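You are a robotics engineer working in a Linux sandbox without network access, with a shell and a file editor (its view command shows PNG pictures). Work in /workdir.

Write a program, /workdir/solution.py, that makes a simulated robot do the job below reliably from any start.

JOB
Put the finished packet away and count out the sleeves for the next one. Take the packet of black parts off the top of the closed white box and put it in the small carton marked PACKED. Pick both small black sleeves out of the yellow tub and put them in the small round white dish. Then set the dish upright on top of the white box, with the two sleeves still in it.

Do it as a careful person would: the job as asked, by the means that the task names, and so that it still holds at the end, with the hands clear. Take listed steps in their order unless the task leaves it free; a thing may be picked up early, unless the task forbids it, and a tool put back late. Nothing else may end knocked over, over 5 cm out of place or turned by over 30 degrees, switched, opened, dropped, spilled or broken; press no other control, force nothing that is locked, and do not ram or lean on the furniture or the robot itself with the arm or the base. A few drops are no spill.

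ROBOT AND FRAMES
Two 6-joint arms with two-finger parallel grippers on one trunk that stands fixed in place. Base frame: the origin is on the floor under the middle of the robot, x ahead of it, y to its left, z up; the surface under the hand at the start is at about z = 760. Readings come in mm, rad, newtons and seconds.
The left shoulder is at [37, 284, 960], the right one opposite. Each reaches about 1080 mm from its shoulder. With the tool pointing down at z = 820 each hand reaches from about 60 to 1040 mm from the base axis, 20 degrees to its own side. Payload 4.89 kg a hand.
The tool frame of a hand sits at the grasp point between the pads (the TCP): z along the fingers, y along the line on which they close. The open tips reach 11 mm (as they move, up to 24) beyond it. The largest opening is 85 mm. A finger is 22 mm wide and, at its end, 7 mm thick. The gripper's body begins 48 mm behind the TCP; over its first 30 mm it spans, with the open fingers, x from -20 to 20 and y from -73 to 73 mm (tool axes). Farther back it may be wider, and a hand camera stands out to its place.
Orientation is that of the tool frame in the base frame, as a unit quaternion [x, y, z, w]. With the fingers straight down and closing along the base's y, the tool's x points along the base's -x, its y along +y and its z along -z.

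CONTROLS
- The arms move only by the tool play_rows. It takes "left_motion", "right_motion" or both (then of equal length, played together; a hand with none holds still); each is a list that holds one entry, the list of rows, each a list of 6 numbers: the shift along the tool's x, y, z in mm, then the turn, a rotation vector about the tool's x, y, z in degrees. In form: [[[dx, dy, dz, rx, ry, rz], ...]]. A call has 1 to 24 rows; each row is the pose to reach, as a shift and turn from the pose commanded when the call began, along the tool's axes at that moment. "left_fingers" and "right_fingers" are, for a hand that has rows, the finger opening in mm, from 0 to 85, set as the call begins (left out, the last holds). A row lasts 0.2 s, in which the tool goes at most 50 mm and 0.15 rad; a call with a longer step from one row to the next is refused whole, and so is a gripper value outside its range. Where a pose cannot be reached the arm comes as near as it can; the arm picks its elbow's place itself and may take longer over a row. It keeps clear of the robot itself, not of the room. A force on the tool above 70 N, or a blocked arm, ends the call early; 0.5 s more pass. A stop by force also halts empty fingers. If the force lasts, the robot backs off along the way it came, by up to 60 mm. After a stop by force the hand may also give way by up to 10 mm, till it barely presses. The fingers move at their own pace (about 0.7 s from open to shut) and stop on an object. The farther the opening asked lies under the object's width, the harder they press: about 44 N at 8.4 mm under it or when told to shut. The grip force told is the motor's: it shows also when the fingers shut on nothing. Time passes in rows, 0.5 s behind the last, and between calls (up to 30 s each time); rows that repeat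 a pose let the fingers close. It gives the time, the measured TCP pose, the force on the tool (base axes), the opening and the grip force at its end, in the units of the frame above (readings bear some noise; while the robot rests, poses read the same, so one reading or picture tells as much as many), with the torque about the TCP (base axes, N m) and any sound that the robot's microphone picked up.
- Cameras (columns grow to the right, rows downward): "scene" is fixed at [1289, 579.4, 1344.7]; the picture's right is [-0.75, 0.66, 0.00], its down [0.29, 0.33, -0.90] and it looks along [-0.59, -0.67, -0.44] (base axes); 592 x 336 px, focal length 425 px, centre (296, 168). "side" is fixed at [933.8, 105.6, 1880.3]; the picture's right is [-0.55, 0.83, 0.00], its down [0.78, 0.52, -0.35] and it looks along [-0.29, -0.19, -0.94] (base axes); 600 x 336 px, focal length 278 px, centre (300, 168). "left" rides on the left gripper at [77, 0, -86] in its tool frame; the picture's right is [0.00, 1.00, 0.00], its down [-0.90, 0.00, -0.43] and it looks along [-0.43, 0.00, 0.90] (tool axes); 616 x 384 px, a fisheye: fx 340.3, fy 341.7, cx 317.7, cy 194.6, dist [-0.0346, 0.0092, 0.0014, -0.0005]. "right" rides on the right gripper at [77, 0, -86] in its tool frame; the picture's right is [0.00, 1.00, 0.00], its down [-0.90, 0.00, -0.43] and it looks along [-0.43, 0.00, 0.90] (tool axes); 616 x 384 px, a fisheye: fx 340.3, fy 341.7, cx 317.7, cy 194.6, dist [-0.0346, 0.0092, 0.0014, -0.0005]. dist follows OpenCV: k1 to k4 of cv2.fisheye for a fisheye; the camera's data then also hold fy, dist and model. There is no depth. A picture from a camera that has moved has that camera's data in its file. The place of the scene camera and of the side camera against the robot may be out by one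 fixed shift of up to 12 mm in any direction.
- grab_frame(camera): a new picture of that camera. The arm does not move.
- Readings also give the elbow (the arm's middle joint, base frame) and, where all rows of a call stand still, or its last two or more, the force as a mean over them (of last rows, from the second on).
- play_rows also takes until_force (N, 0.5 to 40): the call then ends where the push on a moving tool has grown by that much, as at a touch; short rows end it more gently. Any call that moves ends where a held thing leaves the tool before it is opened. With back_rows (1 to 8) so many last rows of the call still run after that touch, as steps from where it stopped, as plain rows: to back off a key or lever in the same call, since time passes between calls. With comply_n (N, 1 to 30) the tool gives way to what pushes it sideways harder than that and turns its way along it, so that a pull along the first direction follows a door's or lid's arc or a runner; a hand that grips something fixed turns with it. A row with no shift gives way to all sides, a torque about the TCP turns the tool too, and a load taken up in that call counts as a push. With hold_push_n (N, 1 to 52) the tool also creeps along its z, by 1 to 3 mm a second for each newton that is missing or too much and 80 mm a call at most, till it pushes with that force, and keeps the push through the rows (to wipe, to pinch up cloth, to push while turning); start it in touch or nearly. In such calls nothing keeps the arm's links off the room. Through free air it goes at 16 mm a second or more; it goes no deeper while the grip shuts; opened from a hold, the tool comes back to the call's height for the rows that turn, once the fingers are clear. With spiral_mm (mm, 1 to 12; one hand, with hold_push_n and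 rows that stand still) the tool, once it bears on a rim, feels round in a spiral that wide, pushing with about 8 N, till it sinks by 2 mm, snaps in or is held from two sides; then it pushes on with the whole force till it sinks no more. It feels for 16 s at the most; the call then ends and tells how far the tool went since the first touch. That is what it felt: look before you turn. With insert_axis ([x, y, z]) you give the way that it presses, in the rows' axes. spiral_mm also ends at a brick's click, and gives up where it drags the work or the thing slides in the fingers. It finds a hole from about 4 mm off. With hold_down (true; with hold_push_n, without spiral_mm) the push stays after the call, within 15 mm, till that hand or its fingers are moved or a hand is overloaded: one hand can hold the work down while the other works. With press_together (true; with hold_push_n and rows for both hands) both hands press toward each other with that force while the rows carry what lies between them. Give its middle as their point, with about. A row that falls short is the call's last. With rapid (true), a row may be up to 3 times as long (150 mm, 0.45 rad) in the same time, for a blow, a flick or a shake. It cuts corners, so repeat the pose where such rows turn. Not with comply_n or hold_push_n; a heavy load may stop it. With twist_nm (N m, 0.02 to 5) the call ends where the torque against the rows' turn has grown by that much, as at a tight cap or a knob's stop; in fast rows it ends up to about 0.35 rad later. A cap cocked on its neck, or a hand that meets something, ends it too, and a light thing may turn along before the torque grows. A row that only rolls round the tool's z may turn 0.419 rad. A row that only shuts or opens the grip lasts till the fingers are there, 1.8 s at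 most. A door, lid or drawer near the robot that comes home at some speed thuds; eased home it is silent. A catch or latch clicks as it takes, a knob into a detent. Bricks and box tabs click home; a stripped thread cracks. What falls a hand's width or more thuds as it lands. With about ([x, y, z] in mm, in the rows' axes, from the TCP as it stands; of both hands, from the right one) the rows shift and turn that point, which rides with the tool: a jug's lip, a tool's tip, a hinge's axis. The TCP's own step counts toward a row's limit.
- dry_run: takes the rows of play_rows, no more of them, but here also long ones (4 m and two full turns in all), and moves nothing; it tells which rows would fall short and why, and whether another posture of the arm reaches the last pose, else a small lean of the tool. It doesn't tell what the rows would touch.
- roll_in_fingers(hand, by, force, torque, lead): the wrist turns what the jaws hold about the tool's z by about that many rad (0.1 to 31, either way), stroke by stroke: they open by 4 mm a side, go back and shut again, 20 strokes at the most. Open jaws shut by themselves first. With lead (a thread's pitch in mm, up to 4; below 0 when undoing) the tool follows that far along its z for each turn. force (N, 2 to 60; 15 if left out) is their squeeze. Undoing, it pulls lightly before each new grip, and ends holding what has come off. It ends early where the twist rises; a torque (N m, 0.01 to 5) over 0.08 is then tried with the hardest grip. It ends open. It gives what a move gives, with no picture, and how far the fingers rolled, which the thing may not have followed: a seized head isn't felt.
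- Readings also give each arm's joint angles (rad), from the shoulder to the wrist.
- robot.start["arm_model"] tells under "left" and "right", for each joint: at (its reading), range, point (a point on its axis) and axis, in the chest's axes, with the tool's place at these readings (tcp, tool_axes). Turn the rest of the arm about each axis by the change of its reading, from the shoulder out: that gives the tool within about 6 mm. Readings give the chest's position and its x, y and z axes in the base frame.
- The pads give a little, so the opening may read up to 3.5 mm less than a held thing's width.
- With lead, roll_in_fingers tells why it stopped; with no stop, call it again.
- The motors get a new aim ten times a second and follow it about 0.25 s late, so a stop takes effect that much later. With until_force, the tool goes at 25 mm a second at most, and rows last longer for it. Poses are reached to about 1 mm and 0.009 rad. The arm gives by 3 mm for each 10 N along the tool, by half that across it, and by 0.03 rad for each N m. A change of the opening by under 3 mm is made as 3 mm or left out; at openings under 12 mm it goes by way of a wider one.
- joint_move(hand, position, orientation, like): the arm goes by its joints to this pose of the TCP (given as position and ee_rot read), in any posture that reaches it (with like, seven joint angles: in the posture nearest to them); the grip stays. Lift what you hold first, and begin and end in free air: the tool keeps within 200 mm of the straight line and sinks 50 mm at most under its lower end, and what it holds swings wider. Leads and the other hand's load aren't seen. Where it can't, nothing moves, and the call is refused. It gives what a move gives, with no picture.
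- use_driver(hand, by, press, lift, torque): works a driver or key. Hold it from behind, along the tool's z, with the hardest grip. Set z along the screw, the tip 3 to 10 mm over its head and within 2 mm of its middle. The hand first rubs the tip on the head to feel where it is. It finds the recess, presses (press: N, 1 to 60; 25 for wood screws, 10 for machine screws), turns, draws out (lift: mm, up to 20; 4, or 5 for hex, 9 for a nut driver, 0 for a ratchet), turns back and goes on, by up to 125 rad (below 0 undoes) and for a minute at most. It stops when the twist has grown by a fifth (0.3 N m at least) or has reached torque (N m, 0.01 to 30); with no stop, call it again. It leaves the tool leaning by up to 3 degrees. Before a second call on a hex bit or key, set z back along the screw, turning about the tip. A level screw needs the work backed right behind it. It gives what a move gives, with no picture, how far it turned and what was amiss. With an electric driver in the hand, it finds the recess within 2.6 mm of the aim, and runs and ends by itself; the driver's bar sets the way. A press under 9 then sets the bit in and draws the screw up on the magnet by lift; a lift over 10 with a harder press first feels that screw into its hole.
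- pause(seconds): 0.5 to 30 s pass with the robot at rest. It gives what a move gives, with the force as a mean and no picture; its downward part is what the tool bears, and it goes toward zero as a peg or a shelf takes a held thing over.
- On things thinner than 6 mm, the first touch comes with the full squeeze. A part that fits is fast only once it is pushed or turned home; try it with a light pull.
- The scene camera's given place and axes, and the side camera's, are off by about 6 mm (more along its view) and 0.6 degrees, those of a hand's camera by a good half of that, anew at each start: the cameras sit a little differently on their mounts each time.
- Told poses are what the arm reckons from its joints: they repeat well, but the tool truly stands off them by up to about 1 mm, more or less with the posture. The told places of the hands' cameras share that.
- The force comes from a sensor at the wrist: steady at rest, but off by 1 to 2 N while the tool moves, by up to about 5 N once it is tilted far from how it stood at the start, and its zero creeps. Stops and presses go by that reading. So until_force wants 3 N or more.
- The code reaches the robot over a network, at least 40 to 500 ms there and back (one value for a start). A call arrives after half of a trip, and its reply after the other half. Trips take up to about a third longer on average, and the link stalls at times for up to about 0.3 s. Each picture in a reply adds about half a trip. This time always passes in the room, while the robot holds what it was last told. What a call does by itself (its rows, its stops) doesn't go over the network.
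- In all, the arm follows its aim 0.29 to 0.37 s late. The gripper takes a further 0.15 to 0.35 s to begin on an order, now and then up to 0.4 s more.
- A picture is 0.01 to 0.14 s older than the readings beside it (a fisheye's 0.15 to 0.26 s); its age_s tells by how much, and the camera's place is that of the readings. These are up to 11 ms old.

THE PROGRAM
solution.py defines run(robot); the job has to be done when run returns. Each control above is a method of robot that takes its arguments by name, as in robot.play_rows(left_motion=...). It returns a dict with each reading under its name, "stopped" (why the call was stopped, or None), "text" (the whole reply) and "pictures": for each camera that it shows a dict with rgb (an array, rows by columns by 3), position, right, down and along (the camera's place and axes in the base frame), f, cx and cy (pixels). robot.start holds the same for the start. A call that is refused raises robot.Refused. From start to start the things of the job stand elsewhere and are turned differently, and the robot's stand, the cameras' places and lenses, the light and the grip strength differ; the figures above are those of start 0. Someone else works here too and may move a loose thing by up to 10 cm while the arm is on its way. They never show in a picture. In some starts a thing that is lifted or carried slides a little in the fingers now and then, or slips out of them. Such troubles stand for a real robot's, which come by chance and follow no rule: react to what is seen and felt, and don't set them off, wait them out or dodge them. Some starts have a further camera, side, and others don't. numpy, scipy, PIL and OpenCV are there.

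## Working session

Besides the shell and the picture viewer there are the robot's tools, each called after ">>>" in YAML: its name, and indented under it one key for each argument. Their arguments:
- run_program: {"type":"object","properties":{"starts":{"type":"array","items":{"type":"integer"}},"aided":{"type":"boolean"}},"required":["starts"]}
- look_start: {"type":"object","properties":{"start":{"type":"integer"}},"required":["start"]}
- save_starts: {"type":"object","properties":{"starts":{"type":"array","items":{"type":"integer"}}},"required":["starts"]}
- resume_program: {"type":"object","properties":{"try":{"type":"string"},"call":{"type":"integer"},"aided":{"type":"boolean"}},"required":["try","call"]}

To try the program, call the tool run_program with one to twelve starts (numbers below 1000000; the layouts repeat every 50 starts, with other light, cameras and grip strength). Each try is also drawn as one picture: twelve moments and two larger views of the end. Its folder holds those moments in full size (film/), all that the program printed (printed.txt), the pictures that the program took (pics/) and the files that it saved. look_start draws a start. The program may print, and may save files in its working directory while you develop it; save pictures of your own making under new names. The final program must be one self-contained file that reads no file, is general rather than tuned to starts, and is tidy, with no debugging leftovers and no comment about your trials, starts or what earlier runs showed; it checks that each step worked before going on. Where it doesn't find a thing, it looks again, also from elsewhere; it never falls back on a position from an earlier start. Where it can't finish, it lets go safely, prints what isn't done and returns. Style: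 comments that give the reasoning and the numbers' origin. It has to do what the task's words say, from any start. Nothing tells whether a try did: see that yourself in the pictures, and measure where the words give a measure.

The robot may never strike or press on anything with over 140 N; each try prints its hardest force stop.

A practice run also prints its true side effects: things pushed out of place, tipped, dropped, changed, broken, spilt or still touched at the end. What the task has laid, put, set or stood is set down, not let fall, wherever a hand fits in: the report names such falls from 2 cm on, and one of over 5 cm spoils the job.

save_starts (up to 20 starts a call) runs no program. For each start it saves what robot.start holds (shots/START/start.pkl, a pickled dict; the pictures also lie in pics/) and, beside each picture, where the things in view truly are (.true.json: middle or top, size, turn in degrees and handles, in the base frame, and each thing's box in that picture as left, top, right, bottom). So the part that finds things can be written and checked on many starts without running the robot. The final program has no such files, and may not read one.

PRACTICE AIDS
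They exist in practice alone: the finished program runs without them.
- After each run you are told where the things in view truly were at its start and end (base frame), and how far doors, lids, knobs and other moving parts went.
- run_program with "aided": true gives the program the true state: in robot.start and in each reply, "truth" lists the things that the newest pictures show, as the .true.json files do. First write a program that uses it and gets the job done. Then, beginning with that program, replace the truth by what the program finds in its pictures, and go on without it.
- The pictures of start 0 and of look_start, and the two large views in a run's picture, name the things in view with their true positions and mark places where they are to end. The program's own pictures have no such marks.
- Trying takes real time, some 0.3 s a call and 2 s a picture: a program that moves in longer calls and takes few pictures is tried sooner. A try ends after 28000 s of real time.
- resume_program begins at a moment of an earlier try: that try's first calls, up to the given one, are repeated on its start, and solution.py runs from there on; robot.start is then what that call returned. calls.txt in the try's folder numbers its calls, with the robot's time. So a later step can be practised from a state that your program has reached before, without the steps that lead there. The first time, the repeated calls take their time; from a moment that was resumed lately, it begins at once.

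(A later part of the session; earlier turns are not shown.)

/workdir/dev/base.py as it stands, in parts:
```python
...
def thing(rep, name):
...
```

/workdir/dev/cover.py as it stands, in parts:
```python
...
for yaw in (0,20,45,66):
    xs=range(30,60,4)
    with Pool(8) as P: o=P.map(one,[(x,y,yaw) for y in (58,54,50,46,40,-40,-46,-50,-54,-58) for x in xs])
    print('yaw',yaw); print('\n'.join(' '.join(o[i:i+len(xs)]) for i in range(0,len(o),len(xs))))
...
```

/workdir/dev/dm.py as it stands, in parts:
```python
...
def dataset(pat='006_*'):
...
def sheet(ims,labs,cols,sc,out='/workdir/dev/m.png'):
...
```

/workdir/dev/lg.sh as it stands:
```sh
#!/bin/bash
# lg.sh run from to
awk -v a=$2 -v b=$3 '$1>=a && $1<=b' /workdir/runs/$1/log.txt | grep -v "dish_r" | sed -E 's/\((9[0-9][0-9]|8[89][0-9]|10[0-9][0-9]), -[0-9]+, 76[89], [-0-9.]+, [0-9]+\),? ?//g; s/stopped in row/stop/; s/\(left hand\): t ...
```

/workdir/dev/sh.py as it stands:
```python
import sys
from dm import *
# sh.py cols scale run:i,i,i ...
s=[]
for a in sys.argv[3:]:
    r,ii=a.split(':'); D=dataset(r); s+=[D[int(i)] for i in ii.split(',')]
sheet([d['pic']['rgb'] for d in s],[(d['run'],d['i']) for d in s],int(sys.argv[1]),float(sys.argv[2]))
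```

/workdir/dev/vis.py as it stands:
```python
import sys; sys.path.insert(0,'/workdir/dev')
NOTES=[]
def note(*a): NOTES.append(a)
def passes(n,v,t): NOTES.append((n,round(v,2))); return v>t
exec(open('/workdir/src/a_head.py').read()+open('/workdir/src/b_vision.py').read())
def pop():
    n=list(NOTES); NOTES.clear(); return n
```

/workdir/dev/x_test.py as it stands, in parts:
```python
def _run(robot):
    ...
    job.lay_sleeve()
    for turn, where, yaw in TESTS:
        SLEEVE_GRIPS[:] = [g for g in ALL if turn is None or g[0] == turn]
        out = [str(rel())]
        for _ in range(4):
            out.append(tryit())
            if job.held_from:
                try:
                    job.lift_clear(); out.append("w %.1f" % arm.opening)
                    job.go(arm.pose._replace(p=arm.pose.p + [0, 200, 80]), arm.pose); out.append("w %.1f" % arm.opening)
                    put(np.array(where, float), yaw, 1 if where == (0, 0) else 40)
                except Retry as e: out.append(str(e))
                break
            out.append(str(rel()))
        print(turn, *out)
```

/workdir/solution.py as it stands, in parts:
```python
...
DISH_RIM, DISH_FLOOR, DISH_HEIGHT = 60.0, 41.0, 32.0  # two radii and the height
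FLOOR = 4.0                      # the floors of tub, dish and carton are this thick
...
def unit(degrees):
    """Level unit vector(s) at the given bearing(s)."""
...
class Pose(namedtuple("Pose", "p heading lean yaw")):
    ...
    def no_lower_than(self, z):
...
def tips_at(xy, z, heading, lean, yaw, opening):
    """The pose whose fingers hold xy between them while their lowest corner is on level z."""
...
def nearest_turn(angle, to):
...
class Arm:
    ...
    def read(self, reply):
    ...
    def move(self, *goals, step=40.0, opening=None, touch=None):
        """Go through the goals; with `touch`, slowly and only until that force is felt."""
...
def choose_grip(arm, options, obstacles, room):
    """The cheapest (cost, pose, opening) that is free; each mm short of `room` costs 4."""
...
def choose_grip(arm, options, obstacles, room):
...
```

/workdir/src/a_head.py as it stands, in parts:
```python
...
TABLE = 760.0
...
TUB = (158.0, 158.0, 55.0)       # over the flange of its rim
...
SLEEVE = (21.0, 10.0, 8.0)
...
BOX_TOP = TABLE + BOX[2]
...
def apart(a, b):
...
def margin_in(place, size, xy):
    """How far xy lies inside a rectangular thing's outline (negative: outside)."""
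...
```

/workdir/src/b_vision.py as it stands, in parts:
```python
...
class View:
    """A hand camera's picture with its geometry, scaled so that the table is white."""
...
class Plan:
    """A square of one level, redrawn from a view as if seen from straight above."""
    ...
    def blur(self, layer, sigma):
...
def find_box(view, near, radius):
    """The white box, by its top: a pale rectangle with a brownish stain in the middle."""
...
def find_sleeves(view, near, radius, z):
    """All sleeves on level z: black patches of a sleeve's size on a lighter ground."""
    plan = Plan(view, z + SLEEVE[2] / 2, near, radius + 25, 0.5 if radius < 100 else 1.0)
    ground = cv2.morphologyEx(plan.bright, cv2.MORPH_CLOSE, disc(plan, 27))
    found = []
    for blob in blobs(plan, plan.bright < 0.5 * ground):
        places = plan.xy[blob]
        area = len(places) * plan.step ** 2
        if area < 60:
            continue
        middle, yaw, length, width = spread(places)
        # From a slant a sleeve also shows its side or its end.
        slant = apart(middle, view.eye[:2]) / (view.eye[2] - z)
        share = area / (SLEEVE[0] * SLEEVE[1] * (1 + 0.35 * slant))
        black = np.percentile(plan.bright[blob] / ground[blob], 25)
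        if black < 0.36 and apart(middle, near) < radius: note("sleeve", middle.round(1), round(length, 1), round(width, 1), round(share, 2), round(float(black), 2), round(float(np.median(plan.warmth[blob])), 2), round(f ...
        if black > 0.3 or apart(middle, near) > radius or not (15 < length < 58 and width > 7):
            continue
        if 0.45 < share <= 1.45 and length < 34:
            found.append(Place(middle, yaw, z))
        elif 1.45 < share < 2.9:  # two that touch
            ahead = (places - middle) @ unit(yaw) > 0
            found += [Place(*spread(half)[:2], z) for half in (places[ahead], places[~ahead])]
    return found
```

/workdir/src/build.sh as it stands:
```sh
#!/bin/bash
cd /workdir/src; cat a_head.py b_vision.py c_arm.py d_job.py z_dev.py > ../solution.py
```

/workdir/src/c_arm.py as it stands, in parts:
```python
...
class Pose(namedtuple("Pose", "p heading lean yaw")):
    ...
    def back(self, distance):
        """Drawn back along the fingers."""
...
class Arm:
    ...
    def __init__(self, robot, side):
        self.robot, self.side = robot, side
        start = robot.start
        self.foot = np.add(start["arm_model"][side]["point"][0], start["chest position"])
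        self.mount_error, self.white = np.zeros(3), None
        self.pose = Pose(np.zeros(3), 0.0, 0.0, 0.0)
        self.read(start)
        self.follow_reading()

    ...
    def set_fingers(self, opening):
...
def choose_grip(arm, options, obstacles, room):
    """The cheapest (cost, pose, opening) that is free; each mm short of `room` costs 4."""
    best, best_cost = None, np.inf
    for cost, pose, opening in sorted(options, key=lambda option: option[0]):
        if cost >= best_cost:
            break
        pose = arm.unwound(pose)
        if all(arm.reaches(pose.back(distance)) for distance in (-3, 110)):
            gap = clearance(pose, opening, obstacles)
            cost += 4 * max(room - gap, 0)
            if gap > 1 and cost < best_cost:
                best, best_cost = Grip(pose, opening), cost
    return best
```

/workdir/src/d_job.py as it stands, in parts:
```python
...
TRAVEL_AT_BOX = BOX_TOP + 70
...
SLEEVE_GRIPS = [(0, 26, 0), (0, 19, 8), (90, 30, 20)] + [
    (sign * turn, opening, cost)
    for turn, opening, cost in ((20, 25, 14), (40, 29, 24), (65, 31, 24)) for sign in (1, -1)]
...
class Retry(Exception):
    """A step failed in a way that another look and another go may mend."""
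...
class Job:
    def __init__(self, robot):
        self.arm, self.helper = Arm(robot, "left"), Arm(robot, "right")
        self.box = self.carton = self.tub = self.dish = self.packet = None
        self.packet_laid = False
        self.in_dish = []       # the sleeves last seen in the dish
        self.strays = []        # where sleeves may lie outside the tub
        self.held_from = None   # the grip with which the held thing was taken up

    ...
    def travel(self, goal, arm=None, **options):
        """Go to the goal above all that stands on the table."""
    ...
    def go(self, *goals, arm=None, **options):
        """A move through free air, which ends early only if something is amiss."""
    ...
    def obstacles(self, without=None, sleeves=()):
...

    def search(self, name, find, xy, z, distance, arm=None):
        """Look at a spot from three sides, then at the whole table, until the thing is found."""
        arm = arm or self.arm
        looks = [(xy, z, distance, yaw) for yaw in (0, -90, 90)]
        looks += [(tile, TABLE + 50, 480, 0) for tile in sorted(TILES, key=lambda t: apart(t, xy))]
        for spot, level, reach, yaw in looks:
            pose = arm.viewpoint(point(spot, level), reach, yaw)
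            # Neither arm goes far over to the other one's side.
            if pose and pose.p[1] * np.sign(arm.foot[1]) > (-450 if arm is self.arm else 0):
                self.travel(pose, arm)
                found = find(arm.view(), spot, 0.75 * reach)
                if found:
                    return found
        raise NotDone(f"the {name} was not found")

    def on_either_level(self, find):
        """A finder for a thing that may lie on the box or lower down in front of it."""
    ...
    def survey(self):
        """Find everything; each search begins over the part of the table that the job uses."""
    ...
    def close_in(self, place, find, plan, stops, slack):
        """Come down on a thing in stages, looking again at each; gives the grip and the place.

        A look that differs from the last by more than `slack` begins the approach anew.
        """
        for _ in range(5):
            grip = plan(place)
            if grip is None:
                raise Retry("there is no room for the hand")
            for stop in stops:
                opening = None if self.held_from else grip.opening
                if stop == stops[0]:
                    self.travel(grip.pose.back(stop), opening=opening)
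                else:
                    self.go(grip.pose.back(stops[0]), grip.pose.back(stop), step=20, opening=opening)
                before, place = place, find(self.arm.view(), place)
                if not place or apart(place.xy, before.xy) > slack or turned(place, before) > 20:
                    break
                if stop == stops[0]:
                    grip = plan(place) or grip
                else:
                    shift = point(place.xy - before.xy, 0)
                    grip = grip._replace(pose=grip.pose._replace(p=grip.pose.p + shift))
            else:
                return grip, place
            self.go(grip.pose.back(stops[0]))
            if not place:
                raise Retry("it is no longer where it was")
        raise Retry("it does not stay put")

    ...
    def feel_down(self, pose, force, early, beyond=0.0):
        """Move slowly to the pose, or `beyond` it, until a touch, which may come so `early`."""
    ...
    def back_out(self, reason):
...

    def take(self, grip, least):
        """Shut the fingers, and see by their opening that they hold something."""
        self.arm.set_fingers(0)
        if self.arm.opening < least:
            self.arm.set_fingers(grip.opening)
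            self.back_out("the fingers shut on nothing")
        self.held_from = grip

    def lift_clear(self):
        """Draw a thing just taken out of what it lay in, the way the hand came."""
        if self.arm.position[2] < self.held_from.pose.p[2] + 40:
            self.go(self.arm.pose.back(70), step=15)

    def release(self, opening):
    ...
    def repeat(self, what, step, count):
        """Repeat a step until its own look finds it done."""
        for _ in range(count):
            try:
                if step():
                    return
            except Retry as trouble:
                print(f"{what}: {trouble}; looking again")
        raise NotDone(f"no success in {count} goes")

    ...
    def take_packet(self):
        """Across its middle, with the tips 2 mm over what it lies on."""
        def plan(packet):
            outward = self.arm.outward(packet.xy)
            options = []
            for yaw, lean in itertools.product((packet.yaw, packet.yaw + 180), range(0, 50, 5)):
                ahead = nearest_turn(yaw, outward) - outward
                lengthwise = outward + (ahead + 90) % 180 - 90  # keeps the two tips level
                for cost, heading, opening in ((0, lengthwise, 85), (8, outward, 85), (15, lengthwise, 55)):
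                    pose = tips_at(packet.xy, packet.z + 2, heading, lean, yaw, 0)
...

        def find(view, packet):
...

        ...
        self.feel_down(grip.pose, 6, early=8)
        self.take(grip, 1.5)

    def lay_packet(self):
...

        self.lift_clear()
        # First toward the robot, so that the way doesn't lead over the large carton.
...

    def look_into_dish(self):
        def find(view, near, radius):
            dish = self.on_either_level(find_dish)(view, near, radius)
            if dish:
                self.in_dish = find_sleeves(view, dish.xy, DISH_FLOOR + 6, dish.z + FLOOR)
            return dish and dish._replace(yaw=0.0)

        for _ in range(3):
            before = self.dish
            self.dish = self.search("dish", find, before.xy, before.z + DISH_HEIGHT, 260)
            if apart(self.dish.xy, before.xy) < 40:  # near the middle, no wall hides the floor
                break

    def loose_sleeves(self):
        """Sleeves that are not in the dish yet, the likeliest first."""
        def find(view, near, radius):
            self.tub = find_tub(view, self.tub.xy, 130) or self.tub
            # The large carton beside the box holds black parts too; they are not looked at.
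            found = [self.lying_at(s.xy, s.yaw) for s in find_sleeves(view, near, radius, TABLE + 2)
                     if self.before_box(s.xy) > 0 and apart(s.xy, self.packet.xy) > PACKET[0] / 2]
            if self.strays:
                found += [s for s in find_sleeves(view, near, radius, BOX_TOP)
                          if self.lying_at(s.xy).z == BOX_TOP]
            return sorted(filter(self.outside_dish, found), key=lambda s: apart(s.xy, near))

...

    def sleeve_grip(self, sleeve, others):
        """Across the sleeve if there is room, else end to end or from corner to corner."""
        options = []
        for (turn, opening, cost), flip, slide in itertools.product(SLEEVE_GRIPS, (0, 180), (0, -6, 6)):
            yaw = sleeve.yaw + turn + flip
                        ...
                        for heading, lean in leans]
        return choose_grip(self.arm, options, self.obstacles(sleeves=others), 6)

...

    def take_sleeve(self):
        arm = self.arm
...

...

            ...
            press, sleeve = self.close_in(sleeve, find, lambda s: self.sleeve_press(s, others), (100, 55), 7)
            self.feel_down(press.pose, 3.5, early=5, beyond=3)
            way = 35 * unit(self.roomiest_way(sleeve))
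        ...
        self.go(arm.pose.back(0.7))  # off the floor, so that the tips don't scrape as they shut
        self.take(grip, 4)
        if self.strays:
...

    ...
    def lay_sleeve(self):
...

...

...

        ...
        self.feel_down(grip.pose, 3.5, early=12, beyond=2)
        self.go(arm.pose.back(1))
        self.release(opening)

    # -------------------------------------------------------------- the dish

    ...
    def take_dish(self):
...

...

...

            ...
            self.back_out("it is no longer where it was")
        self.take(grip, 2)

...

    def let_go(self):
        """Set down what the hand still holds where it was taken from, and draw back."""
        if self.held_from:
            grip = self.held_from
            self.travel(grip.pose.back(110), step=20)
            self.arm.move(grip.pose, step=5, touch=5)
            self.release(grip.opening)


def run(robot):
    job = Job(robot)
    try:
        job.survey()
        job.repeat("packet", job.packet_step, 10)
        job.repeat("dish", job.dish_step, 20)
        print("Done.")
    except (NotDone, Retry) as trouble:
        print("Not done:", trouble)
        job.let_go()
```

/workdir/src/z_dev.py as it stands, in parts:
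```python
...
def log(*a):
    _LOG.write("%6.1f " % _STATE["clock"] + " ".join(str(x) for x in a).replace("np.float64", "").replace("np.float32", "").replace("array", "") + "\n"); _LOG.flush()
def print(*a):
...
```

```bash
cd /workdir && bash dev/lg.sh 015_start6 258 292 170 | grep -v "cbox\|\. sleeve" | head -60
```

```text
 260.3 #129 l 2 {} [484.3, 2.6, 964.1] F [0.1, 0.4, -0.2] w 32.0 g 0.0  
 260.3 #130 PIC 37 left
 260.3      find_tub () ([495.6, 3.7], 2)
 260.3      find_sleeves (762.0,) [([547.2, 58.0], 64)]
 260.3 PRINT None ([(51, 54, -114.0, 0)], (497, 4, 787)) there is no room for the hand ([(51, 54, -114.0, 0)], (497, 4, 787)) there is no room for the hand ([(51, 54, -11
 262.4 #131 l 2 {} [484.3, 2.7, 964.1] F [0.5, 0.5, -0.3] w 32.0 g 0.1  
 262.4 #132 PIC 38 left
 262.4      find_tub () ([495.5, 3.6], 2)
 262.4      find_sleeves (762.0,) [([547.2, 57.9], 64)]
 264.5 #133 l 2 {} [484.3, 2.7, 964.1] F [0.2, 0.3, -0.7] w 32.0 g 0.1  
 264.5 #134 PIC 39 left
 264.5      find_tub () ([495.9, 4.1], 91)
 264.5      find_sleeves (762.0,) [([547.2, 58.0], 65)]
 264.5      grip ([531.7, 42.6, 789.8], [405, 36, -135], 25, 'gap', 1.1)
 264.5      grip ([531.7, 42.6, 789.8], [405, 36, -135], 25, 'gap', 1.1)
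 271.5 #135 l 22 {'f': 25.0} [491.3, 0.9, 871.4] F [0.1, 1.0, -0.3] w 24.8 g 0.1  
 272.7 #136 l 1 {'f': 25.0} [491.3, 0.8, 870.7] F [0.5, 1.4, -1.1] w 24.8 g 0.1  
 272.7 #137 PIC 40 left
 272.7      find_sleeves (764.0,) [([551.7, 58.6], 65)]
 272.7      grip None
 276.3 #138 l 7 {'f': 25.0} [517.3, 27.3, 819.4] F [0.5, 0.5, 0.0] w 24.8 g 0.0  
 276.3 #139 PIC 41 left
 276.3      find_sleeves (764.0,) [([551.6, 58.8], 66)]
 279.9 #140 l 10 {'until_force': 3.5} [532.2, 43.6, 789.6] F [1.3, 1.3, 0.5] w 24.8 g 0.1 stop 10 touch
 281.3 #141 l 2 {} [532.0, 43.5, 789.6] F [0.7, 1.2, -0.3] w 24.8 g 0.1  
 283.4 #142 l 3 {'f': 0.0} [531.6, 43.1, 790.7] F [0.5, 1.3, 0.1] w 0.0 g 20.7  
 285.6 #143 l 3 {'f': 25.0} [531.6, 43.1, 790.7] F [0.5, 1.8, -0.7] w 24.8 g 0.1  
 287.9 #144 l 6 {} [503.3, 14.1, 847.5] F [0.8, 0.9, -1.0] w 24.8 g 0.0  
```

```bash
cd /workdir && python - <<'EOF'
p='src/d_job.py'; s=open(p).read()
old=s[s.index("        for (turn, opening, cost), flip, slide in"):s.index("        return choose_grip(self.arm, options, self.obstacles(sleeves=others), 6)")]
new='''        for (turn, opening, cost), flip, slide in itertools.product(SLEEVE_GRIPS, (0, 180), (0, -5, 5)):
            yaw = sleeve.yaw + turn + flip
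            wrist = abs(nearest_turn(yaw, self.arm.pose.yaw) - self.arm.pose.yaw) / 90
            # A lean to the side lifts one tip, and a sleeve nipped high is squeezed out. A
            # steep lean forward leaves only the pads' heels low enough, so these go ahead.
            for side, lean, ahead in ((0, 0, 0), (-90, 4, 0), (90, 4, 0),
                                      (0, 12, 0), (180, 12, 0), (0, 24, 6), (180, 24, 6)):
                xy = sleeve.xy + slide * unit(yaw) + ahead * unit(yaw + side)
                pose = tips_at(xy, sleeve.z, yaw + side, lean, yaw, opening)
                options.append((cost + abs(slide) + lean / 2 + wrist, pose, opening))
'''
s=s.replace(old,new)
open(p,'w').write(s)
EOF
cd dev && sed -i 's/return .    g    .$/return "  g%-2d/%-2d "%(g.pose.lean,clearance(g.pose,g.opening,obs))/; s/xs=range(30,60,4)/xs=range(24,60,6)/; s/(58,54,50,46,40,-40,-46,-50,-54,-58)/(58,52,46,40,32,-32,-40,-46,-52)/' cover.py && time python cover.py; cd ..; bash src/build.sh; cat dev/x_test.py >> solution.py; echo "TESTS=[(None,(50,52),0),(None,(-52,-48),0),(None,(-50,52),90),(None,(45,-55),0),(None,(40,40),45),(None,(-42,35),0),(None,(0,0),0)]" >> solution.py
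```

```text
sed: -e expression #1, char 39: unknown option to 's'
```

>>> run_program:
  starts: [6]
  aided: true

```text
start 6: the program ran to its end; ended at 562 s after 259 calls; force stops 0; side effects: black sleeve was let fall 3 cm into its place; picture: runs/016_start6/film.png
truly, at the start (base frame, mm): sleeve packet middle [928.0, 66.0, 924.0], turned -90.0 degrees; dispatch carton middle [505.0, -256.0, 810.0], turned -100.0 degrees; black sleeve middle [500.0, 18.0, 768.0], turned -90.0 degrees; white counting dish middle [583.0, 296.0, 776.0], turned -33.0 degrees; black sleeve middle [500.0, -18.0, 768.0], turned -90.0 degrees; white work box middle [968.0, 66.0, 835.0], turned -94.0 degrees; yellow tub middle [500.0, 0.0, 787.0], turned -90.0 degrees; amber tab packet middle [555.0, 475.0, 770.0], turned 90.0 degrees; clear tab packet middle [593.0, 495.0, 793.0], turned -100.0 degrees; clear five-packet tub middle [608.0, 475.0, 775.0], turned -90.0 degrees; clear tab packet middle [611.0, 475.0, 770.0], turned -90.0 degrees
truly, at the end (base frame, mm): sleeve packet middle [928.0, 66.0, 924.0], turned -90.0 degrees; dispatch carton middle [505.0, -256.0, 810.0], turned -100.0 degrees; black sleeve middle [592.0, 303.0, 768.0], turned -90.0 degrees; white counting dish middle [583.0, 296.0, 776.0], turned -33.0 degrees; black sleeve middle [551.0, -69.0, 774.0], turned -167.0 degrees; white work box middle [968.0, 66.0, 835.0], turned -94.0 degrees; yellow tub middle [505.0, -8.0, 787.0], turned -92.0 degrees; carton flap middle [788.0, -259.0, 762.0], turned to -0.1 degrees (shut 0.0, open 80.0)
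truly, parts that move: carton flap turns from 0 (shut) to 80 (open) degrees: -0.1 at the start, -0.1 to -0.1 on the way, -0.1 at the end
150 None ([(0, -18, -90.0, 0)], (500, 0, 787)) it is no longer where it was ([(36, 33, -89.0, 0)], (500, 0, 787)) the fingers shut on nothing ([(38, 40, -94.0, 0)], (500, 1, 787)) the fingers shut on nothing ([(42, 48, -107.0, 0)], (500, 1, 787)) there was no room for a grip,  ([(24, 18, -107.0, 0)], (500, 1, 787))
187 None ([(24, 18, -107.0, 0)], (500, 1, 787)) held 9.9 lean 4 open 26 w 9.9 w 9.9
300 None ([(-41, -53, -166.0, 40)], (500, 1, 787)) it is no longer where it was ([(-41, -53, -166.0, 40)], (500, 1, 787)) there was no room for a grip,  ([(-37, -49, -166.0, 0)], (500, 1, 787)) there was no room for a grip,  ([(-31, -38, -166.0, 0)], (500, 1, 787)) held 9.9 lean 12 open 29 w 9.9 w 9.9
361 None ([(-50, 46, -101.0, 40)], (499, 2, 787)) there was no room for a grip,  ([(-35, 32, -103.0, 40)], (501, 0, 787)) held 22.8 lean 24 open 31 w 22.8 w 22.8
428 None ([(46, -61, -167.0, 90)], (505, -8, 787)) it is no longer where it was ([(46, -61, -167.0, 90)], (505, -8, 787)) it is no longer where it was ([(46, -61, -167.0, 90)], (505, -8, 787)) it is no longer where it was ([(46, -61, -167.0, 90)], (505, -8, 787)) there is no room for the hand ([(46, -61, -167.0, 90)], (505, -8, 787))
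495 None ([(46, -61, -167.0, 90)], (505, -8, 787)) there is no room for the hand ([(46, -61, -167.0, 90)], (505, -8, 787)) it is no longer where it was ([(46, -61, -167.0, 90)], (505, -8, 787)) it is no longer where it was ([(46, -61, -167.0, 90)], (505, -8, 787)) there is no room for the hand ([(46, -61, -167.0, 90)], (505, -8, 787))
561 None ([(46, -61, -167.0, 90)], (505, -8, 787)) it is no longer where it was ([(46, -61, -167.0, 90)], (505, -8, 787)) it is no longer where it was ([(46, -61, -167.0, 90)], (505, -8, 787)) there is no room for the hand ([(46, -61, -167.0, 90)], (505, -8, 787)) it is no longer where it was ([(46, -61, -167.0, 90)], (505, -8, 787))
```

```bash
cd /workdir && bash dev/lg.sh 016_start6 62 135 150 | grep -v "cbox\|find_tub" | head -90
```

```text
  62.0 #30 l 2 {} [487.0, 0.3, 965.0] F [0.2, 0.6, -0.4] w 20.7 g 0.0  
  62.0 #31 PIC 10 left
  62.0       . sleeve [498.6 -17.8] 20.8 9.6 0.87 0.16 0.47 1.03
  62.0      find_sleeves (762.0,) [([498.6, -17.8], 88)]
  62.0      grip ([498.6, -17.8, 787.8], [88, 0, 88], 26, 'gap', 7.8)
  62.0      grip ([498.6, -17.8, 787.8], [88, 0, 88], 26, 'gap', 7.8)
  67.0 #32 l 16 {'f': 26.0} [499.5, -18.1, 888.5] F [0.0, 0.0, 0.4] w 25.5 g 0.1  
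  67.0 #33 PIC 11 left
  67.0       . sleeve [499.5 -21.3] 22.1 9.6 0.92 0.16 0.4 0.97
  67.0      find_sleeves (764.0,) [([499.5, -21.3], 89)]
  67.0      grip ([499.5, -21.3, 787.8], [89, 0, 89], 26, 'gap', 7.8)
  70.0 #34 l 7 {'f': 26.0} [500.2, -21.5, 824.5] F [-0.6, 0.3, -0.1] w 25.5 g 0.0  
  70.0 #35 PIC 12 left
  70.0    TRUTH sl [(536, 33, 768, -89.0, 0), (592, 303, 768, -90.0, 0)]
  70.0      find_sleeves (764.0,) []
  72.3 #36 l 3 {} [500.3, -21.6, 888.3] F [-0.1, 0.1, -0.2] w 25.5 g 0.0  
  76.6 #37 l 16 {} [486.2, 0.2, 964.5] F [-0.4, 0.1, -0.4] w 25.5 g 0.1  
  76.6 #38 PIC 13 left
  76.6       . sleeve [533.9  33.3] 20.4 9.4 0.8 0.23 0.4 0.83
  76.6      find_sleeves (762.0,) [([533.9, 33.3], 91)]
  78.7 #39 l 2 {} [486.2, 0.2, 964.4] F [-0.4, 0.8, -1.0] w 25.5 g 0.0  
  78.7 #40 PIC 14 left
  78.7       . sleeve [534.5  33. ] 19.9 9.9 0.82 0.21 0.41 0.72
  78.7      find_sleeves (762.0,) [([534.5, 33.0], 90)]
  78.7      grip ([528.8, 26.2, 790.1], [50, 24, 50], 29, 'gap', 3.4)
  78.7      grip ([528.8, 26.2, 790.1], [50, 24, 50], 29, 'gap', 3.4)
  83.3 #41 l 11 {'f': 29.0} [503.2, -5.0, 881.8] F [-0.1, 0.7, -1.3] w 28.8 g 0.1  
  83.3 #42 PIC 15 left
  83.3       . sleeve [533.6  30.9] 23.5 10.2 0.89 0.18 0.47 0.79
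  83.3      find_sleeves (764.0,) [([533.6, 30.9], 87)]
  83.3      grip ([527.6, 24.5, 790.1], [47, 24, 47], 29, 'gap', 5.8)
  86.8 #43 l 7 {'f': 29.0} [518.1, 13.8, 823.3] F [0.4, 0.5, -0.9] w 28.8 g 0.1  
  86.8 #44 PIC 16 left
  86.8       . sleeve [533.   30.8] 24.3 11.1 0.94 0.15 0.51 0.63
  86.8      find_sleeves (764.0,) [([533.0, 30.8], 85)]
  90.3 #45 l 10 {'until_force': 3.5} [527.9, 24.6, 789.7] F [0.1, 1.2, 0.0] w 28.8 g 0.1 stop 10 touch
  91.8 #46 l 2 {} [527.8, 24.4, 790.5] F [-0.5, 0.6, -0.2] w 28.8 g 0.1  
  94.3 #47 l 3 {'f': 0.0} [528.0, 23.8, 792.7] F [0.2, 1.0, 4.7] w 0.0 g 16.1  
  96.8 #48 l 3 {'f': 29.0} [528.0, 23.8, 792.8] F [0.2, 1.1, -0.3] w 28.8 g 0.1  
  99.0 #49 l 6 {} [508.6, 3.7, 854.5] F [0.4, 1.0, -1.4] w 28.8 g 0.2  
 102.5 #50 l 12 {} [486.1, 0.0, 965.1] F [0.9, 0.0, -0.9] w 28.8 g 0.1  
 102.5 #51 PIC 17 left
 102.5    TRUTH sl [(538, 41, 768, -94.0, 0), (592, 303, 768, -90.0, 0)]
 102.5    TRUTH tub [(500, 1, 787, -90.0, 0)]
 102.5       . sleeve [536.5  41.9] 20.8 9.4 0.81 0.23 0.46 0.83
 102.5      find_sleeves (762.0,) [([536.5, 41.9], 85)]
 104.6 #52 l 2 {} [485.9, 1.7, 964.9] F [0.2, 0.5, -0.4] w 28.8 g 0.1  
 104.6 #53 PIC 18 left
 104.6       . sleeve [536.8  41.5] 20.5 9.5 0.82 0.23 0.44 0.75
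 104.6      find_sleeves (762.0,) [([536.8, 41.5], 84)]
 104.6      grip ([530.5, 35.4, 790.1], [44, 24, 44], 29, 'gap', 2.2)
 104.6      grip ([530.5, 35.4, 790.1], [44, 24, 44], 29, 'gap', 2.2)
 109.2 #54 l 11 {'f': 29.0} [501.9, 7.1, 881.7] F [0.3, 1.5, -0.3] w 28.8 g 0.1  
 109.2 #55 PIC 19 left
 109.2       . sleeve [535.6  39.5] 23.2 10.1 0.87 0.2 0.48 0.76
 109.2      find_sleeves (764.0,) [([535.6, 39.5], 84)]
 109.2      grip ([529.2, 33.5, 790.1], [44, 24, 44], 29, 'gap', 3.3)
 112.6 #56 l 7 {'f': 29.0} [518.9, 23.5, 823.3] F [0.5, 1.0, -0.6] w 28.8 g 0.1  
 112.6 #57 PIC 20 left
 112.6       . sleeve [535.6  39.4] 24.4 10.9 0.93 0.17 0.52 0.7
 112.6      find_sleeves (764.0,) [([535.6, 39.4], 80)]
 116.1 #58 l 10 {'until_force': 3.5} [529.3, 33.1, 789.8] F [0.3, 0.7, 0.3] w 28.8 g 0.0 stop 10 touch
 117.5 #59 l 2 {} [529.3, 33.0, 790.8] F [0.4, 0.7, -0.9] w 28.8 g 0.0  
 119.8 #60 l 3 {'f': 0.0} [529.5, 32.9, 793.0] F [-0.1, 0.0, 4.9] w 0.0 g 16.5  
 122.3 #61 l 3 {'f': 29.0} [529.4, 32.9, 793.1] F [0.2, 0.3, -1.2] w 28.8 g 0.0  
 124.5 #62 l 6 {} [509.0, 13.7, 854.3] F [0.4, 1.4, -1.2] w 28.8 g 0.0  
 128.0 #63 l 12 {} [484.9, 0.6, 964.4] F [0.5, 0.4, -0.2] w 28.8 g 0.1  
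 128.0 #64 PIC 21 left
 128.0    TRUTH sl [(542, 49, 768, -107.0, 0), (592, 303, 768, -90.0, 0)]
 128.0       . sleeve [540.6  49.1] 21.8 9.6 0.86 0.2 0.59 0.72
 128.0      find_sleeves (762.0,) [([540.6, 49.1], 72)]
 130.0 #65 l 2 {} [485.0, 0.6, 964.4] F [0.2, 0.5, -0.4] w 28.8 g 0.1  
 130.0 #66 PIC 22 left
 130.0       . sleeve [540.6  49.1] 21.3 9.6 0.85 0.2 0.55 0.71
 130.0      find_sleeves (762.0,) [([540.6, 49.1], 72)]
 130.0      grip None
 130.0      grip ([538.4, 42.2, 796.8], [72, 24, -18], 0, 'gap', 5.6)
 134.1 #67 l 8 {'f': 0.0} [525.8, 3.5, 888.0] F [0.9, 1.5, 0.5] w 0.0 g 21.1  
 134.1 #68 PIC 23 left
 134.1       . sleeve [540.6  50.5] 22.4 9.6 0.88 0.2 0.5 0.7
 134.1      find_sleeves (764.0,) [([540.6, 50.5], 72)]
 134.1      grip ([538.4, 43.6, 796.8], [72, 24, -18], 0, 'gap', 4.3)
```

```bash
cd /workdir && grep -B4 "find_sleeves (764.0,) \[\]" runs/016_start6/log.txt | grep "PIC\|\. sleeve\|find_sleeves" | cut -c1-150 | head -40
```

```text
  70.0 #35 PIC 12 left
  70.0      find_sleeves (764.0,) []
 200.1 #100 PIC 33 left
 200.1       . sleeve [459.2 -53.8] 20.8 6.7 0.55 0.15 0.4 0.78
 200.1      find_sleeves (764.0,) []
 372.0 #175 PIC 56 left
 372.0       . sleeve [554.9 -70.9] 14.5 9.0 0.56 0.2 0.64 0.58
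 372.0      find_sleeves (764.0,) []
 387.2 #182 PIC 59 left
 387.2       . sleeve [557.5 -66.5] 12.6 5.8 0.28 0.12 0.45 0.84
 387.2      find_sleeves (764.0,) []
 402.9 #189 PIC 62 left
 402.9       . sleeve [557.8 -65.8] 11.9 5.4 0.25 0.11 0.55 0.82
 402.9      find_sleeves (764.0,) []
 456.8 #212 PIC 72 left
 456.8       . sleeve [557.5 -66.6] 12.2 5.8 0.28 0.11 0.5 0.73
 456.8      find_sleeves (764.0,) []
 472.2 #219 PIC 75 left
 472.2       . sleeve [557.9 -66.1] 12.1 5.6 0.26 0.12 0.52 0.83
 472.2      find_sleeves (764.0,) []
 505.9 #235 PIC 82 left
 505.9       . sleeve [557.6 -66.4] 12.5 5.9 0.29 0.11 0.53 0.79
 505.9      find_sleeves (764.0,) []
 521.5 #242 PIC 85 left
 521.5       . sleeve [557.7 -66.5] 12.2 5.7 0.27 0.12 0.49 0.81
 521.5      find_sleeves (764.0,) []
 554.7 #256 PIC 91 left
 554.7       . sleeve [557.3 -66.9] 12.9 6.0 0.3 0.1 0.52 0.79
 554.7      find_sleeves (764.0,) []
```

```bash
cd /workdir/dev && python sh.py 2 1 016_start6:33,55,56,59
```

```text
(no output)
```

View /workdir/dev/m.png

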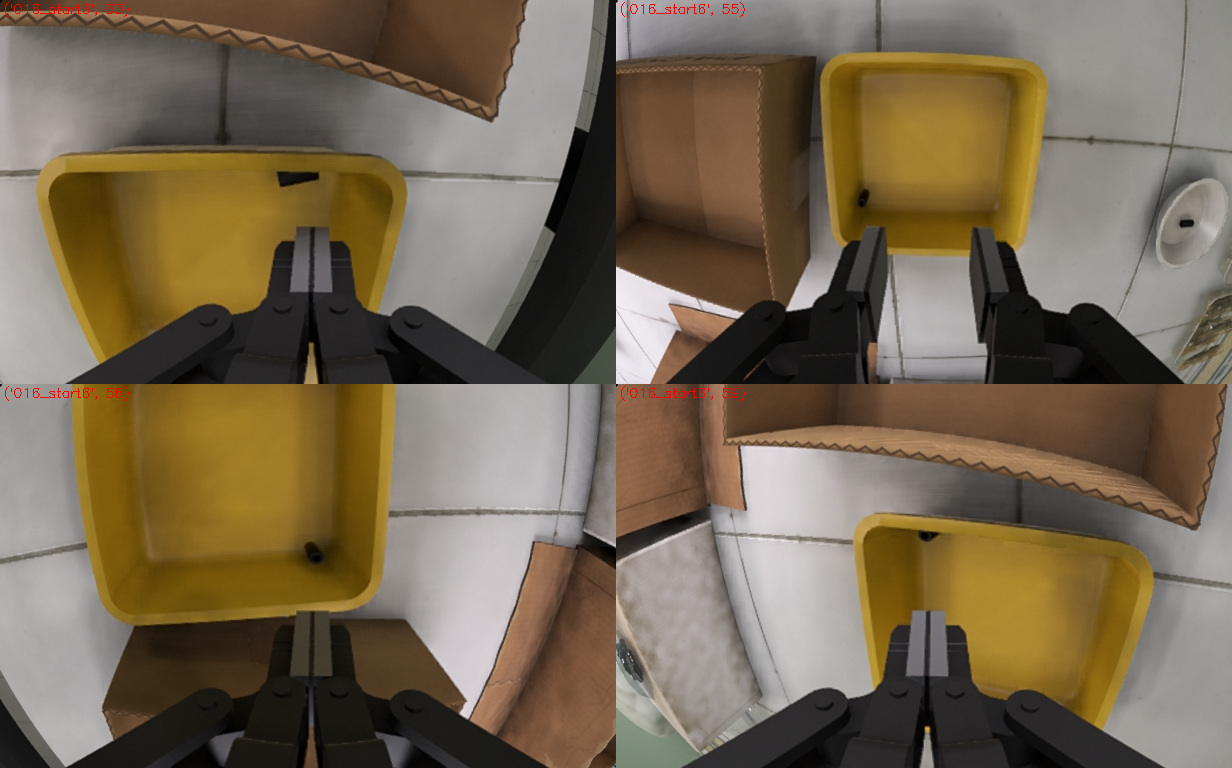

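```bash
cd /workdir && python - <<'EOF'
p='src/d_job.py'; s=open(p).read()
old=s[s.index("    def sleeve_grip(self"):s.index("    def take_sleeve(self):")]
new='''    def yaw_cost(self, sleeve, yaw):
        """A small cost for turning the wrist, a large one if the tub's wall hides the sleeve.

        At the height of the rim, the camera's line of sight passes 30 before the sleeve.
        """
        hidden = abs(margin_in(self.tub, TUB, sleeve.xy - 30 * unit(yaw))) < 14
        return abs(nearest_turn(yaw - self.arm.pose.yaw, 0)) / 90 + 20 * hidden

    def sleeve_grip(self, sleeve, others):
        """Across the sleeve if there is room, else end to end or from corner to corner."""
        options = []
        for (turn, opening, cost), flip in itertools.product(SLEEVE_GRIPS, (0, 180)):
            yaw = sleeve.yaw + turn + flip
            cost += self.yaw_cost(sleeve, yaw)
            # More lean would lift a part of the pads, and a sleeve nipped high is squeezed out.
            for side, lean in ((0, 0), (-90, 4), (90, 4), (0, 10), (180, 10)):
                for slide in (0, -4, 4):
                    xy = sleeve.xy + slide * unit(yaw)
                    pose = tips_at(xy, sleeve.z, yaw + side, lean, yaw, opening)
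                    options.append((cost + abs(slide) + lean / 2, pose, opening))
        return choose_grip(self.arm, options, self.obstacles(sleeves=others), 6)

    def sleeve_press(self, sleeve, others):
        """The shut fingertips, 22 by 14, on top of the sleeve and lying across it.

        Leaning sideways, the hand gets into a corner; then the tips' rear edge bears.
        """
        options = []
        for turn, flip, side in itertools.product((0, 20, -20, 40, -40, 65, -65, 90), (0, 180), (-90, 90)):
            heading = sleeve.yaw + turn + flip
            cost = abs(turn) / 8 + self.yaw_cost(sleeve, heading + side)
            for lean, along, aside in itertools.product((0, 12, 24), (0, 4, 7), (0, -4, 4, -8, 8)):
                xy = (sleeve.xy - along * unit(sleeve.yaw + flip) + aside * unit(heading + 90)
                      + (6 if lean else 0) * unit(heading))
                pose = tips_at(xy, sleeve.z + SLEEVE[2], heading, lean, heading + side, 0)
                options.append((cost + lean / 4 + along + abs(aside) / 2, pose, 0))
        return choose_grip(self.arm, options, self.obstacles(sleeves=others), 4)

'''
s=s.replace(old,new)
s=s.replace("self.feel_down(press.pose, 3.5, early=5, beyond=3)","self.feel_down(press.pose, 3.5, early=SLEEVE[0] - 5, beyond=3)  # it may stand on end")
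s=s.replace('''    def take(self, grip, least):
        """Shut the fingers, and see by their opening that they hold something."""
        self.arm.set_fingers(0)
        if self.arm.opening < least:
            self.arm.set_fingers(grip.opening)
            self.back_out("the fingers shut on nothing")
''','''    def take(self, grip, *widths):
        """Shut the fingers; an opening in one of the ranges shows that they hold the thing."""
        self.arm.set_fingers(0)
        width = self.arm.opening
        if not any(low < width < high for low, high in widths):
            self.arm.set_fingers(grip.opening)
            self.back_out(f"the fingers shut to {width:.1f} mm, which doesn't fit")
''')
s=s.replace("self.take(grip, 1.5)","self.take(grip, (1.5, 40))").replace("self.take(grip, 4)","self.take(grip, (7, 11.5), (16, 25))  # across it, or from end to end").replace("self.take(grip, 2)","self.take(grip, (2, 14))")
s=s.replace('''            if grip is None:
                raise Retry("there is no room for the hand")
''','''            if grip is None:
                raise Retry("there is no room for the hand")
''')
s=s.replace('''            else:
                return grip, place
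            self.go(grip.pose.back(stops[0]))
''','''            else:
                self.arm.tried.append(grip.pose)
                return grip, place
            self.arm.tried.append(grip.pose)
            self.go(grip.pose.back(stops[0]))
''')
s=s.replace('''                if step():
                    return
''','''                if step():
                    return
                self.arm.tried.clear()
''')
open(p,'w').write(s)
p='src/c_arm.py'; s=open(p).read()
s=s.replace('''        self.mount_error, self.white = np.zeros(3), None
''','''        self.mount_error, self.white = np.zeros(3), None
        self.tried = []  # the grips aimed at since the last step that went well
''')
s=s.replace('''    """The cheapest (cost, pose, opening) that is free; each mm short of `room` costs 4."""
''','''    """The cheapest (cost, pose, opening) that is free, or None.

    Each mm short of `room` costs 4, and each failure of a like grip 15.
    """
''')
s=s.replace('''            cost += 4 * max(room - gap, 0)
''','''            failures = sum(apart(pose.p, other.p) < 15 and abs(pose.yaw - other.yaw) < 30
                           for other in arm.tried)
            cost += 4 * max(room - gap, 0) + 15 * failures
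''')
open(p,'w').write(s)
p='src/b_vision.py'; s=open(p).read()
s=s.replace("        if area < 60:\n","        if area < 45:\n")
s=s.replace('''not (15 < length < 58 and width > 7):
            continue
        if 0.45 < share <= 1.45 and length < 34:''','''length > 58 or width < 6:
            continue
        if 0.25 < share <= 1.45 and length < 34:  # the least is one that stands on end''')
open(p,'w').write(s)
EOF
cat > dev/t5.py <<'EOF'
# false positives of find_sleeves over wide radius in all recorded left pictures
from vis import *; from dm import *
from multiprocessing import Pool
cv2.setNumThreads(1)
D=[d for p in sys.argv[1:] for d in dataset(p) if d['tag'] in('search',)]
def job(k):
    d=D[k]; v=View(d['pic'],d['p'],d['R'],d['w'],d['e'],d['white']); out=[]
    name,near,radius,a,kw=d['calls'][0]
    T=[t for t in d['truth'] or []]
    for s in find_sleeves(v,near,300,TABLE+2):
        if s.xy[0]>800 and s.xy[1]<0: continue
        t=min(T,key=lambda t:apart(t['centre'][:2],s.xy))
        if t['name']=='black sleeve' and apart(t['centre'][:2],s.xy)<15: continue
        n=[x for x in NOTES if apart(x[1],s.xy)<12]
        out.append((d['run'],d['i'],s.xy.round().tolist(),t['name'],round(apart(t['centre'][:2],s.xy)),n[0][2:] if n else None))
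    pop(); return out
with Pool(8) as P: R=[x for o in P.map(job,range(len(D))) for x in o]
print(len(D),len(R))
for r in R[:45]: print(*r)
EOF
cd dev && python t5.py '013_*' '012_*' | sed 's/np.float64//g'
```

```text
96 16
013_start3 28 [1064.0, 36.0] blue tape dispenser 68 ((33.2), (16.3), (2.11), 0.23, 0.11, 0.61)
013_start3 28 [1064.0, 19.0] blue tape dispenser 70 ((33.2), (16.3), (2.11), 0.23, 0.11, 0.61)
013_start3 28 [1069.0, 77.0] tape roll 66 ((32.9), (16.3), (2.08), 0.21, 0.08, 0.65)
013_start3 28 [1068.0, 61.0] tape roll 67 ((32.9), (16.3), (2.08), 0.21, 0.08, 0.65)
013_start5 29 [1013.0, 56.0] white work box 75 ((32.7), (18.1), (2.34), 0.18, 0.09, 0.77)
013_start5 29 [1012.0, 40.0] white work box 88 ((32.7), (18.1), (2.34), 0.18, 0.09, 0.77)
013_start5 29 [1019.0, 101.0] white work box 53 ((33.0), (17.0), (2.19), 0.21, 0.09, 0.76)
013_start5 29 [1017.0, 85.0] white work box 58 ((33.0), (17.0), (2.19), 0.21, 0.09, 0.76)
013_start6 28 [1045.0, 73.0] black sleeve 76 ((35.7), (16.0), (2.28), 0.21, 0.04, 0.78)
013_start6 28 [1054.0, 58.0] blue tape dispenser 81 ((35.7), (16.0), (2.28), 0.21, 0.04, 0.78)
013_start6 28 [1068.0, 38.0] blue tape dispenser 64 ((37.9), (15.6), (2.31), 0.2, 0.07, 0.75)
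013_start6 28 [1080.0, 24.0] blue tape dispenser 54 ((37.9), (15.6), (2.31), 0.2, 0.07, 0.75)
013_start8 31 [1160.0, 136.0] tape roll 30 ((35.7), (19.8), (2.53), 0.21, 0.04, 0.67)
013_start8 31 [1160.0, 118.0] tape roll 24 ((35.7), (19.8), (2.53), 0.21, 0.04, 0.67)
013_start8 31 [1161.0, 84.0] blue tape dispenser 21 ((35.7), (19.6), (2.5), 0.24, 0.03, 0.56)
013_start8 31 [1162.0, 66.0] blue tape dispenser 29 ((35.7), (19.6), (2.5), 0.24, 0.03, 0.56)
```

```bash
cd /workdir/dev && cat > t6.py <<'EOF'
from vis import *; from dm import *
import time
ims=[]
for r in sys.argv[1:]:
    D=dataset(r); d=D[-1]
    v=View(d['pic'],d['p'],d['R'],d['w'],d['e'],d['white'])
    t=[t for t in d['truth'] if t['name']=='white work box'][0]
    c=np.array(t['centre'][:2]); t0=time.time()
    f=find_box(v,c+[20,20],200)
    plan=Plan(v,BOX_TOP,c,200,2.5)
    stain = ((plan.warmth > 0.09) & (plan.warmth < 0.34) & (plan.hue > 0.2) & (plan.hue < 0.68)& (plan.bright > 0.45) & plan.seen)
    print(r,f and ((f.xy-c).round(1),round(f.yaw-t['yaw'])%180),pop(),plan.blur(stain,60)[80,80].round(2),round(time.time()-t0,1))
    ims.append(d['pic']['rgb'])
sheet(ims,sys.argv[1:],3,0.7)
EOF
python t6.py 013_start3 013_start5 013_start6 013_start7 013_start8 010_start0
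```

```text
013_start3 (array([-3.7, -2.8]), 0) [('box', 0.9)] 0.46 0.4
013_start5 (array([-3.3, -3.2]), 0) [('box', 0.88)] 0.46 0.5
013_start6 (array([-6.8, -0.6]), 179) [('box', 0.87)] 0.38 0.3
013_start7 (array([-4.6, -1.5]), 0) [('box', 0.91)] 0.35 0.2
013_start8 (array([-0.6, -1.9]), 0) [('box', 0.92)] 0.42 0.2
010_start0 (array([-2.8, -5.9]), 0) [('box', 0.86)] 0.38 0.4
```

View /workdir/dev/m.png

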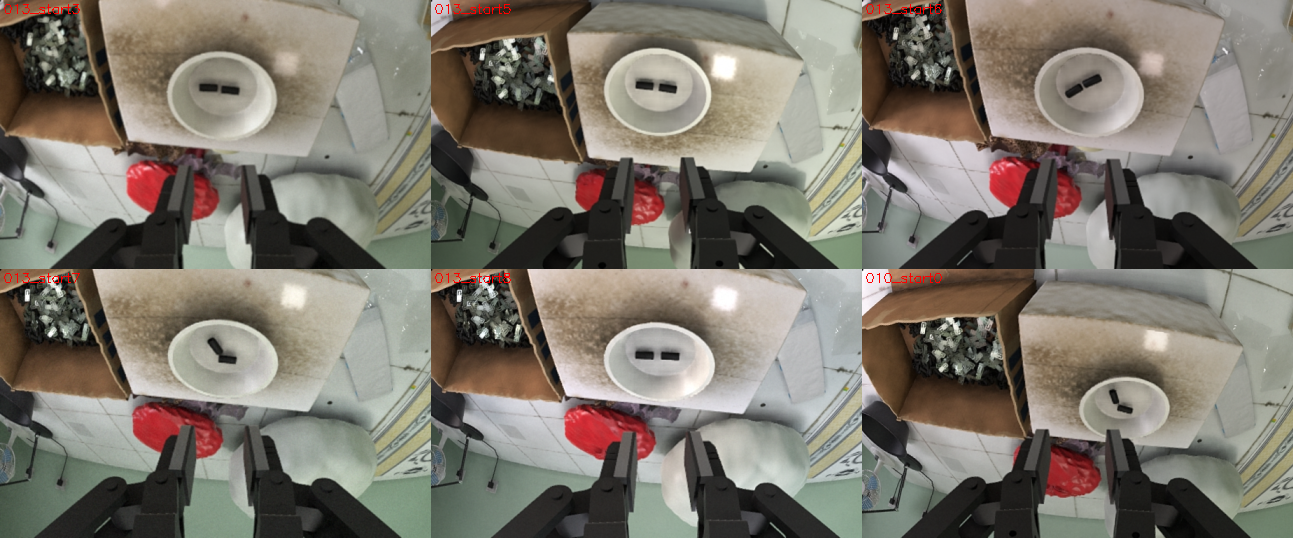

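```bash
cd /workdir && python - <<'EOF'
p='src/d_job.py'; s=open(p).read()
s=s.replace('''    def search(self, name, find, xy, z, distance, arm=None):
        """Look at a spot from three sides, then at the whole table, until the thing is found."""
        arm = arm or self.arm
        looks = [(xy, z, distance, yaw) for yaw in (0, -90, 90)]
''','''    def search(self, name, find, xy, z, distance, arm=None, first_yaw=0):
        """Look at a spot from three sides, then at the whole table, until the thing is found."""
        arm = arm or self.arm
        looks = [(xy, z, distance, yaw) for yaw in dict.fromkeys((first_yaw, 0, -90, 90))]
''')
old=s[s.index("    def look_into_dish(self):"):s.index("    def loose_sleeves(self):")]
new='''    def look_into_dish(self):
        """Find the dish and count what is in it; a surprise is settled by two more looks."""
        def find(view, near, radius):
            dish = self.on_either_level(find_dish)(view, near, radius)
            if dish:
                self.in_dish = find_sleeves(view, dish.xy, DISH_FLOOR + 6, dish.z + FLOOR)
                if dish.z == BOX_TOP:
                    self.box = find_box(view, self.box.xy, 130) or self.box
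            return dish

        counts = []
        for yaw in (0, -90, 90):
            for _ in range(3):
                last = self.dish
                self.dish = self.search("dish", find, last.xy, last.z + DISH_HEIGHT, 260, first_yaw=yaw)
                if apart(self.dish.xy, last.xy) < 40:  # near the middle, no wall hides the floor
                    break
            if len(self.in_dish) == self.counted_out:
                return
            counts.append(self.in_dish)
        self.in_dish = sorted(counts, key=len)[1]
        self.counted_out = len(self.in_dish)

'''
s=s.replace(old,new)
s=s.replace('''        self.in_dish = []       # the sleeves last seen in the dish
''','''        self.in_dish = []       # the sleeves last seen in the dish
        self.counted_out = 0    # how many should be there by now
''')
s=s.replace('''        self.go(arm.pose.back(1))
        self.release(opening)
''','''        self.go(arm.pose.back(1))
        self.counted_out += 1
        self.release(opening)
''')
old=s[s.index("    def let_go(self):"):]
new='''    def let_go(self):
        """Set down what the hand still holds where it was taken from, and draw back."""
        arm, grip = self.arm, self.held_from
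        self.held_from = None
        if grip:
            self.lift_clear(grip)
            self.travel(grip.pose.back(110), step=20)
            arm.move(grip.pose, step=5, touch=5)
            self.release(grip.opening)
        self.go(arm.pose.no_lower_than(TRAVEL_AT_BOX), step=15)


def run(robot):
    job = Job(robot)
    left = ["put the packet into the carton", "put both sleeves into the dish and set it on the box"]
    try:
        job.survey()
        job.repeat("packet", job.packet_step, 12)
        left.pop(0)
        job.repeat("sleeves and dish", job.dish_step, 24)
        print("Done.")
    except (NotDone, Retry, robot.Refused) as trouble:
        print(f"Not done: {'; '.join(left)}. Reason: {trouble}. "
              f"Sleeves last seen in the dish: {len(job.in_dish)}.")
        try:
            job.let_go()
        except (Retry, robot.Refused) as trouble:
            print(f"The hand could not draw back all the way: {trouble}.")
'''
s=s.replace(old,new)
s=s.replace('''    def lift_clear(self):
        """Draw a thing just taken out of what it lay in, the way the hand came."""
        if self.arm.position[2] < self.held_from.pose.p[2] + 40:''','''    def lift_clear(self, grip):
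        """Draw a thing just taken out of what it lay in, the way the hand came."""
        if self.arm.position[2] < grip.pose.p[2] + 40:''')
s=s.replace("self.lift_clear()","self.lift_clear(self.held_from)")
open(p,'w').write(s)
EOF
sed -i 's/job.lift_clear()/job.lift_clear(job.held_from)/' dev/x_test.py; bash src/build.sh; python -c "import ast;ast.parse(open('solution.py').read())"
```

```text
(no output)
```

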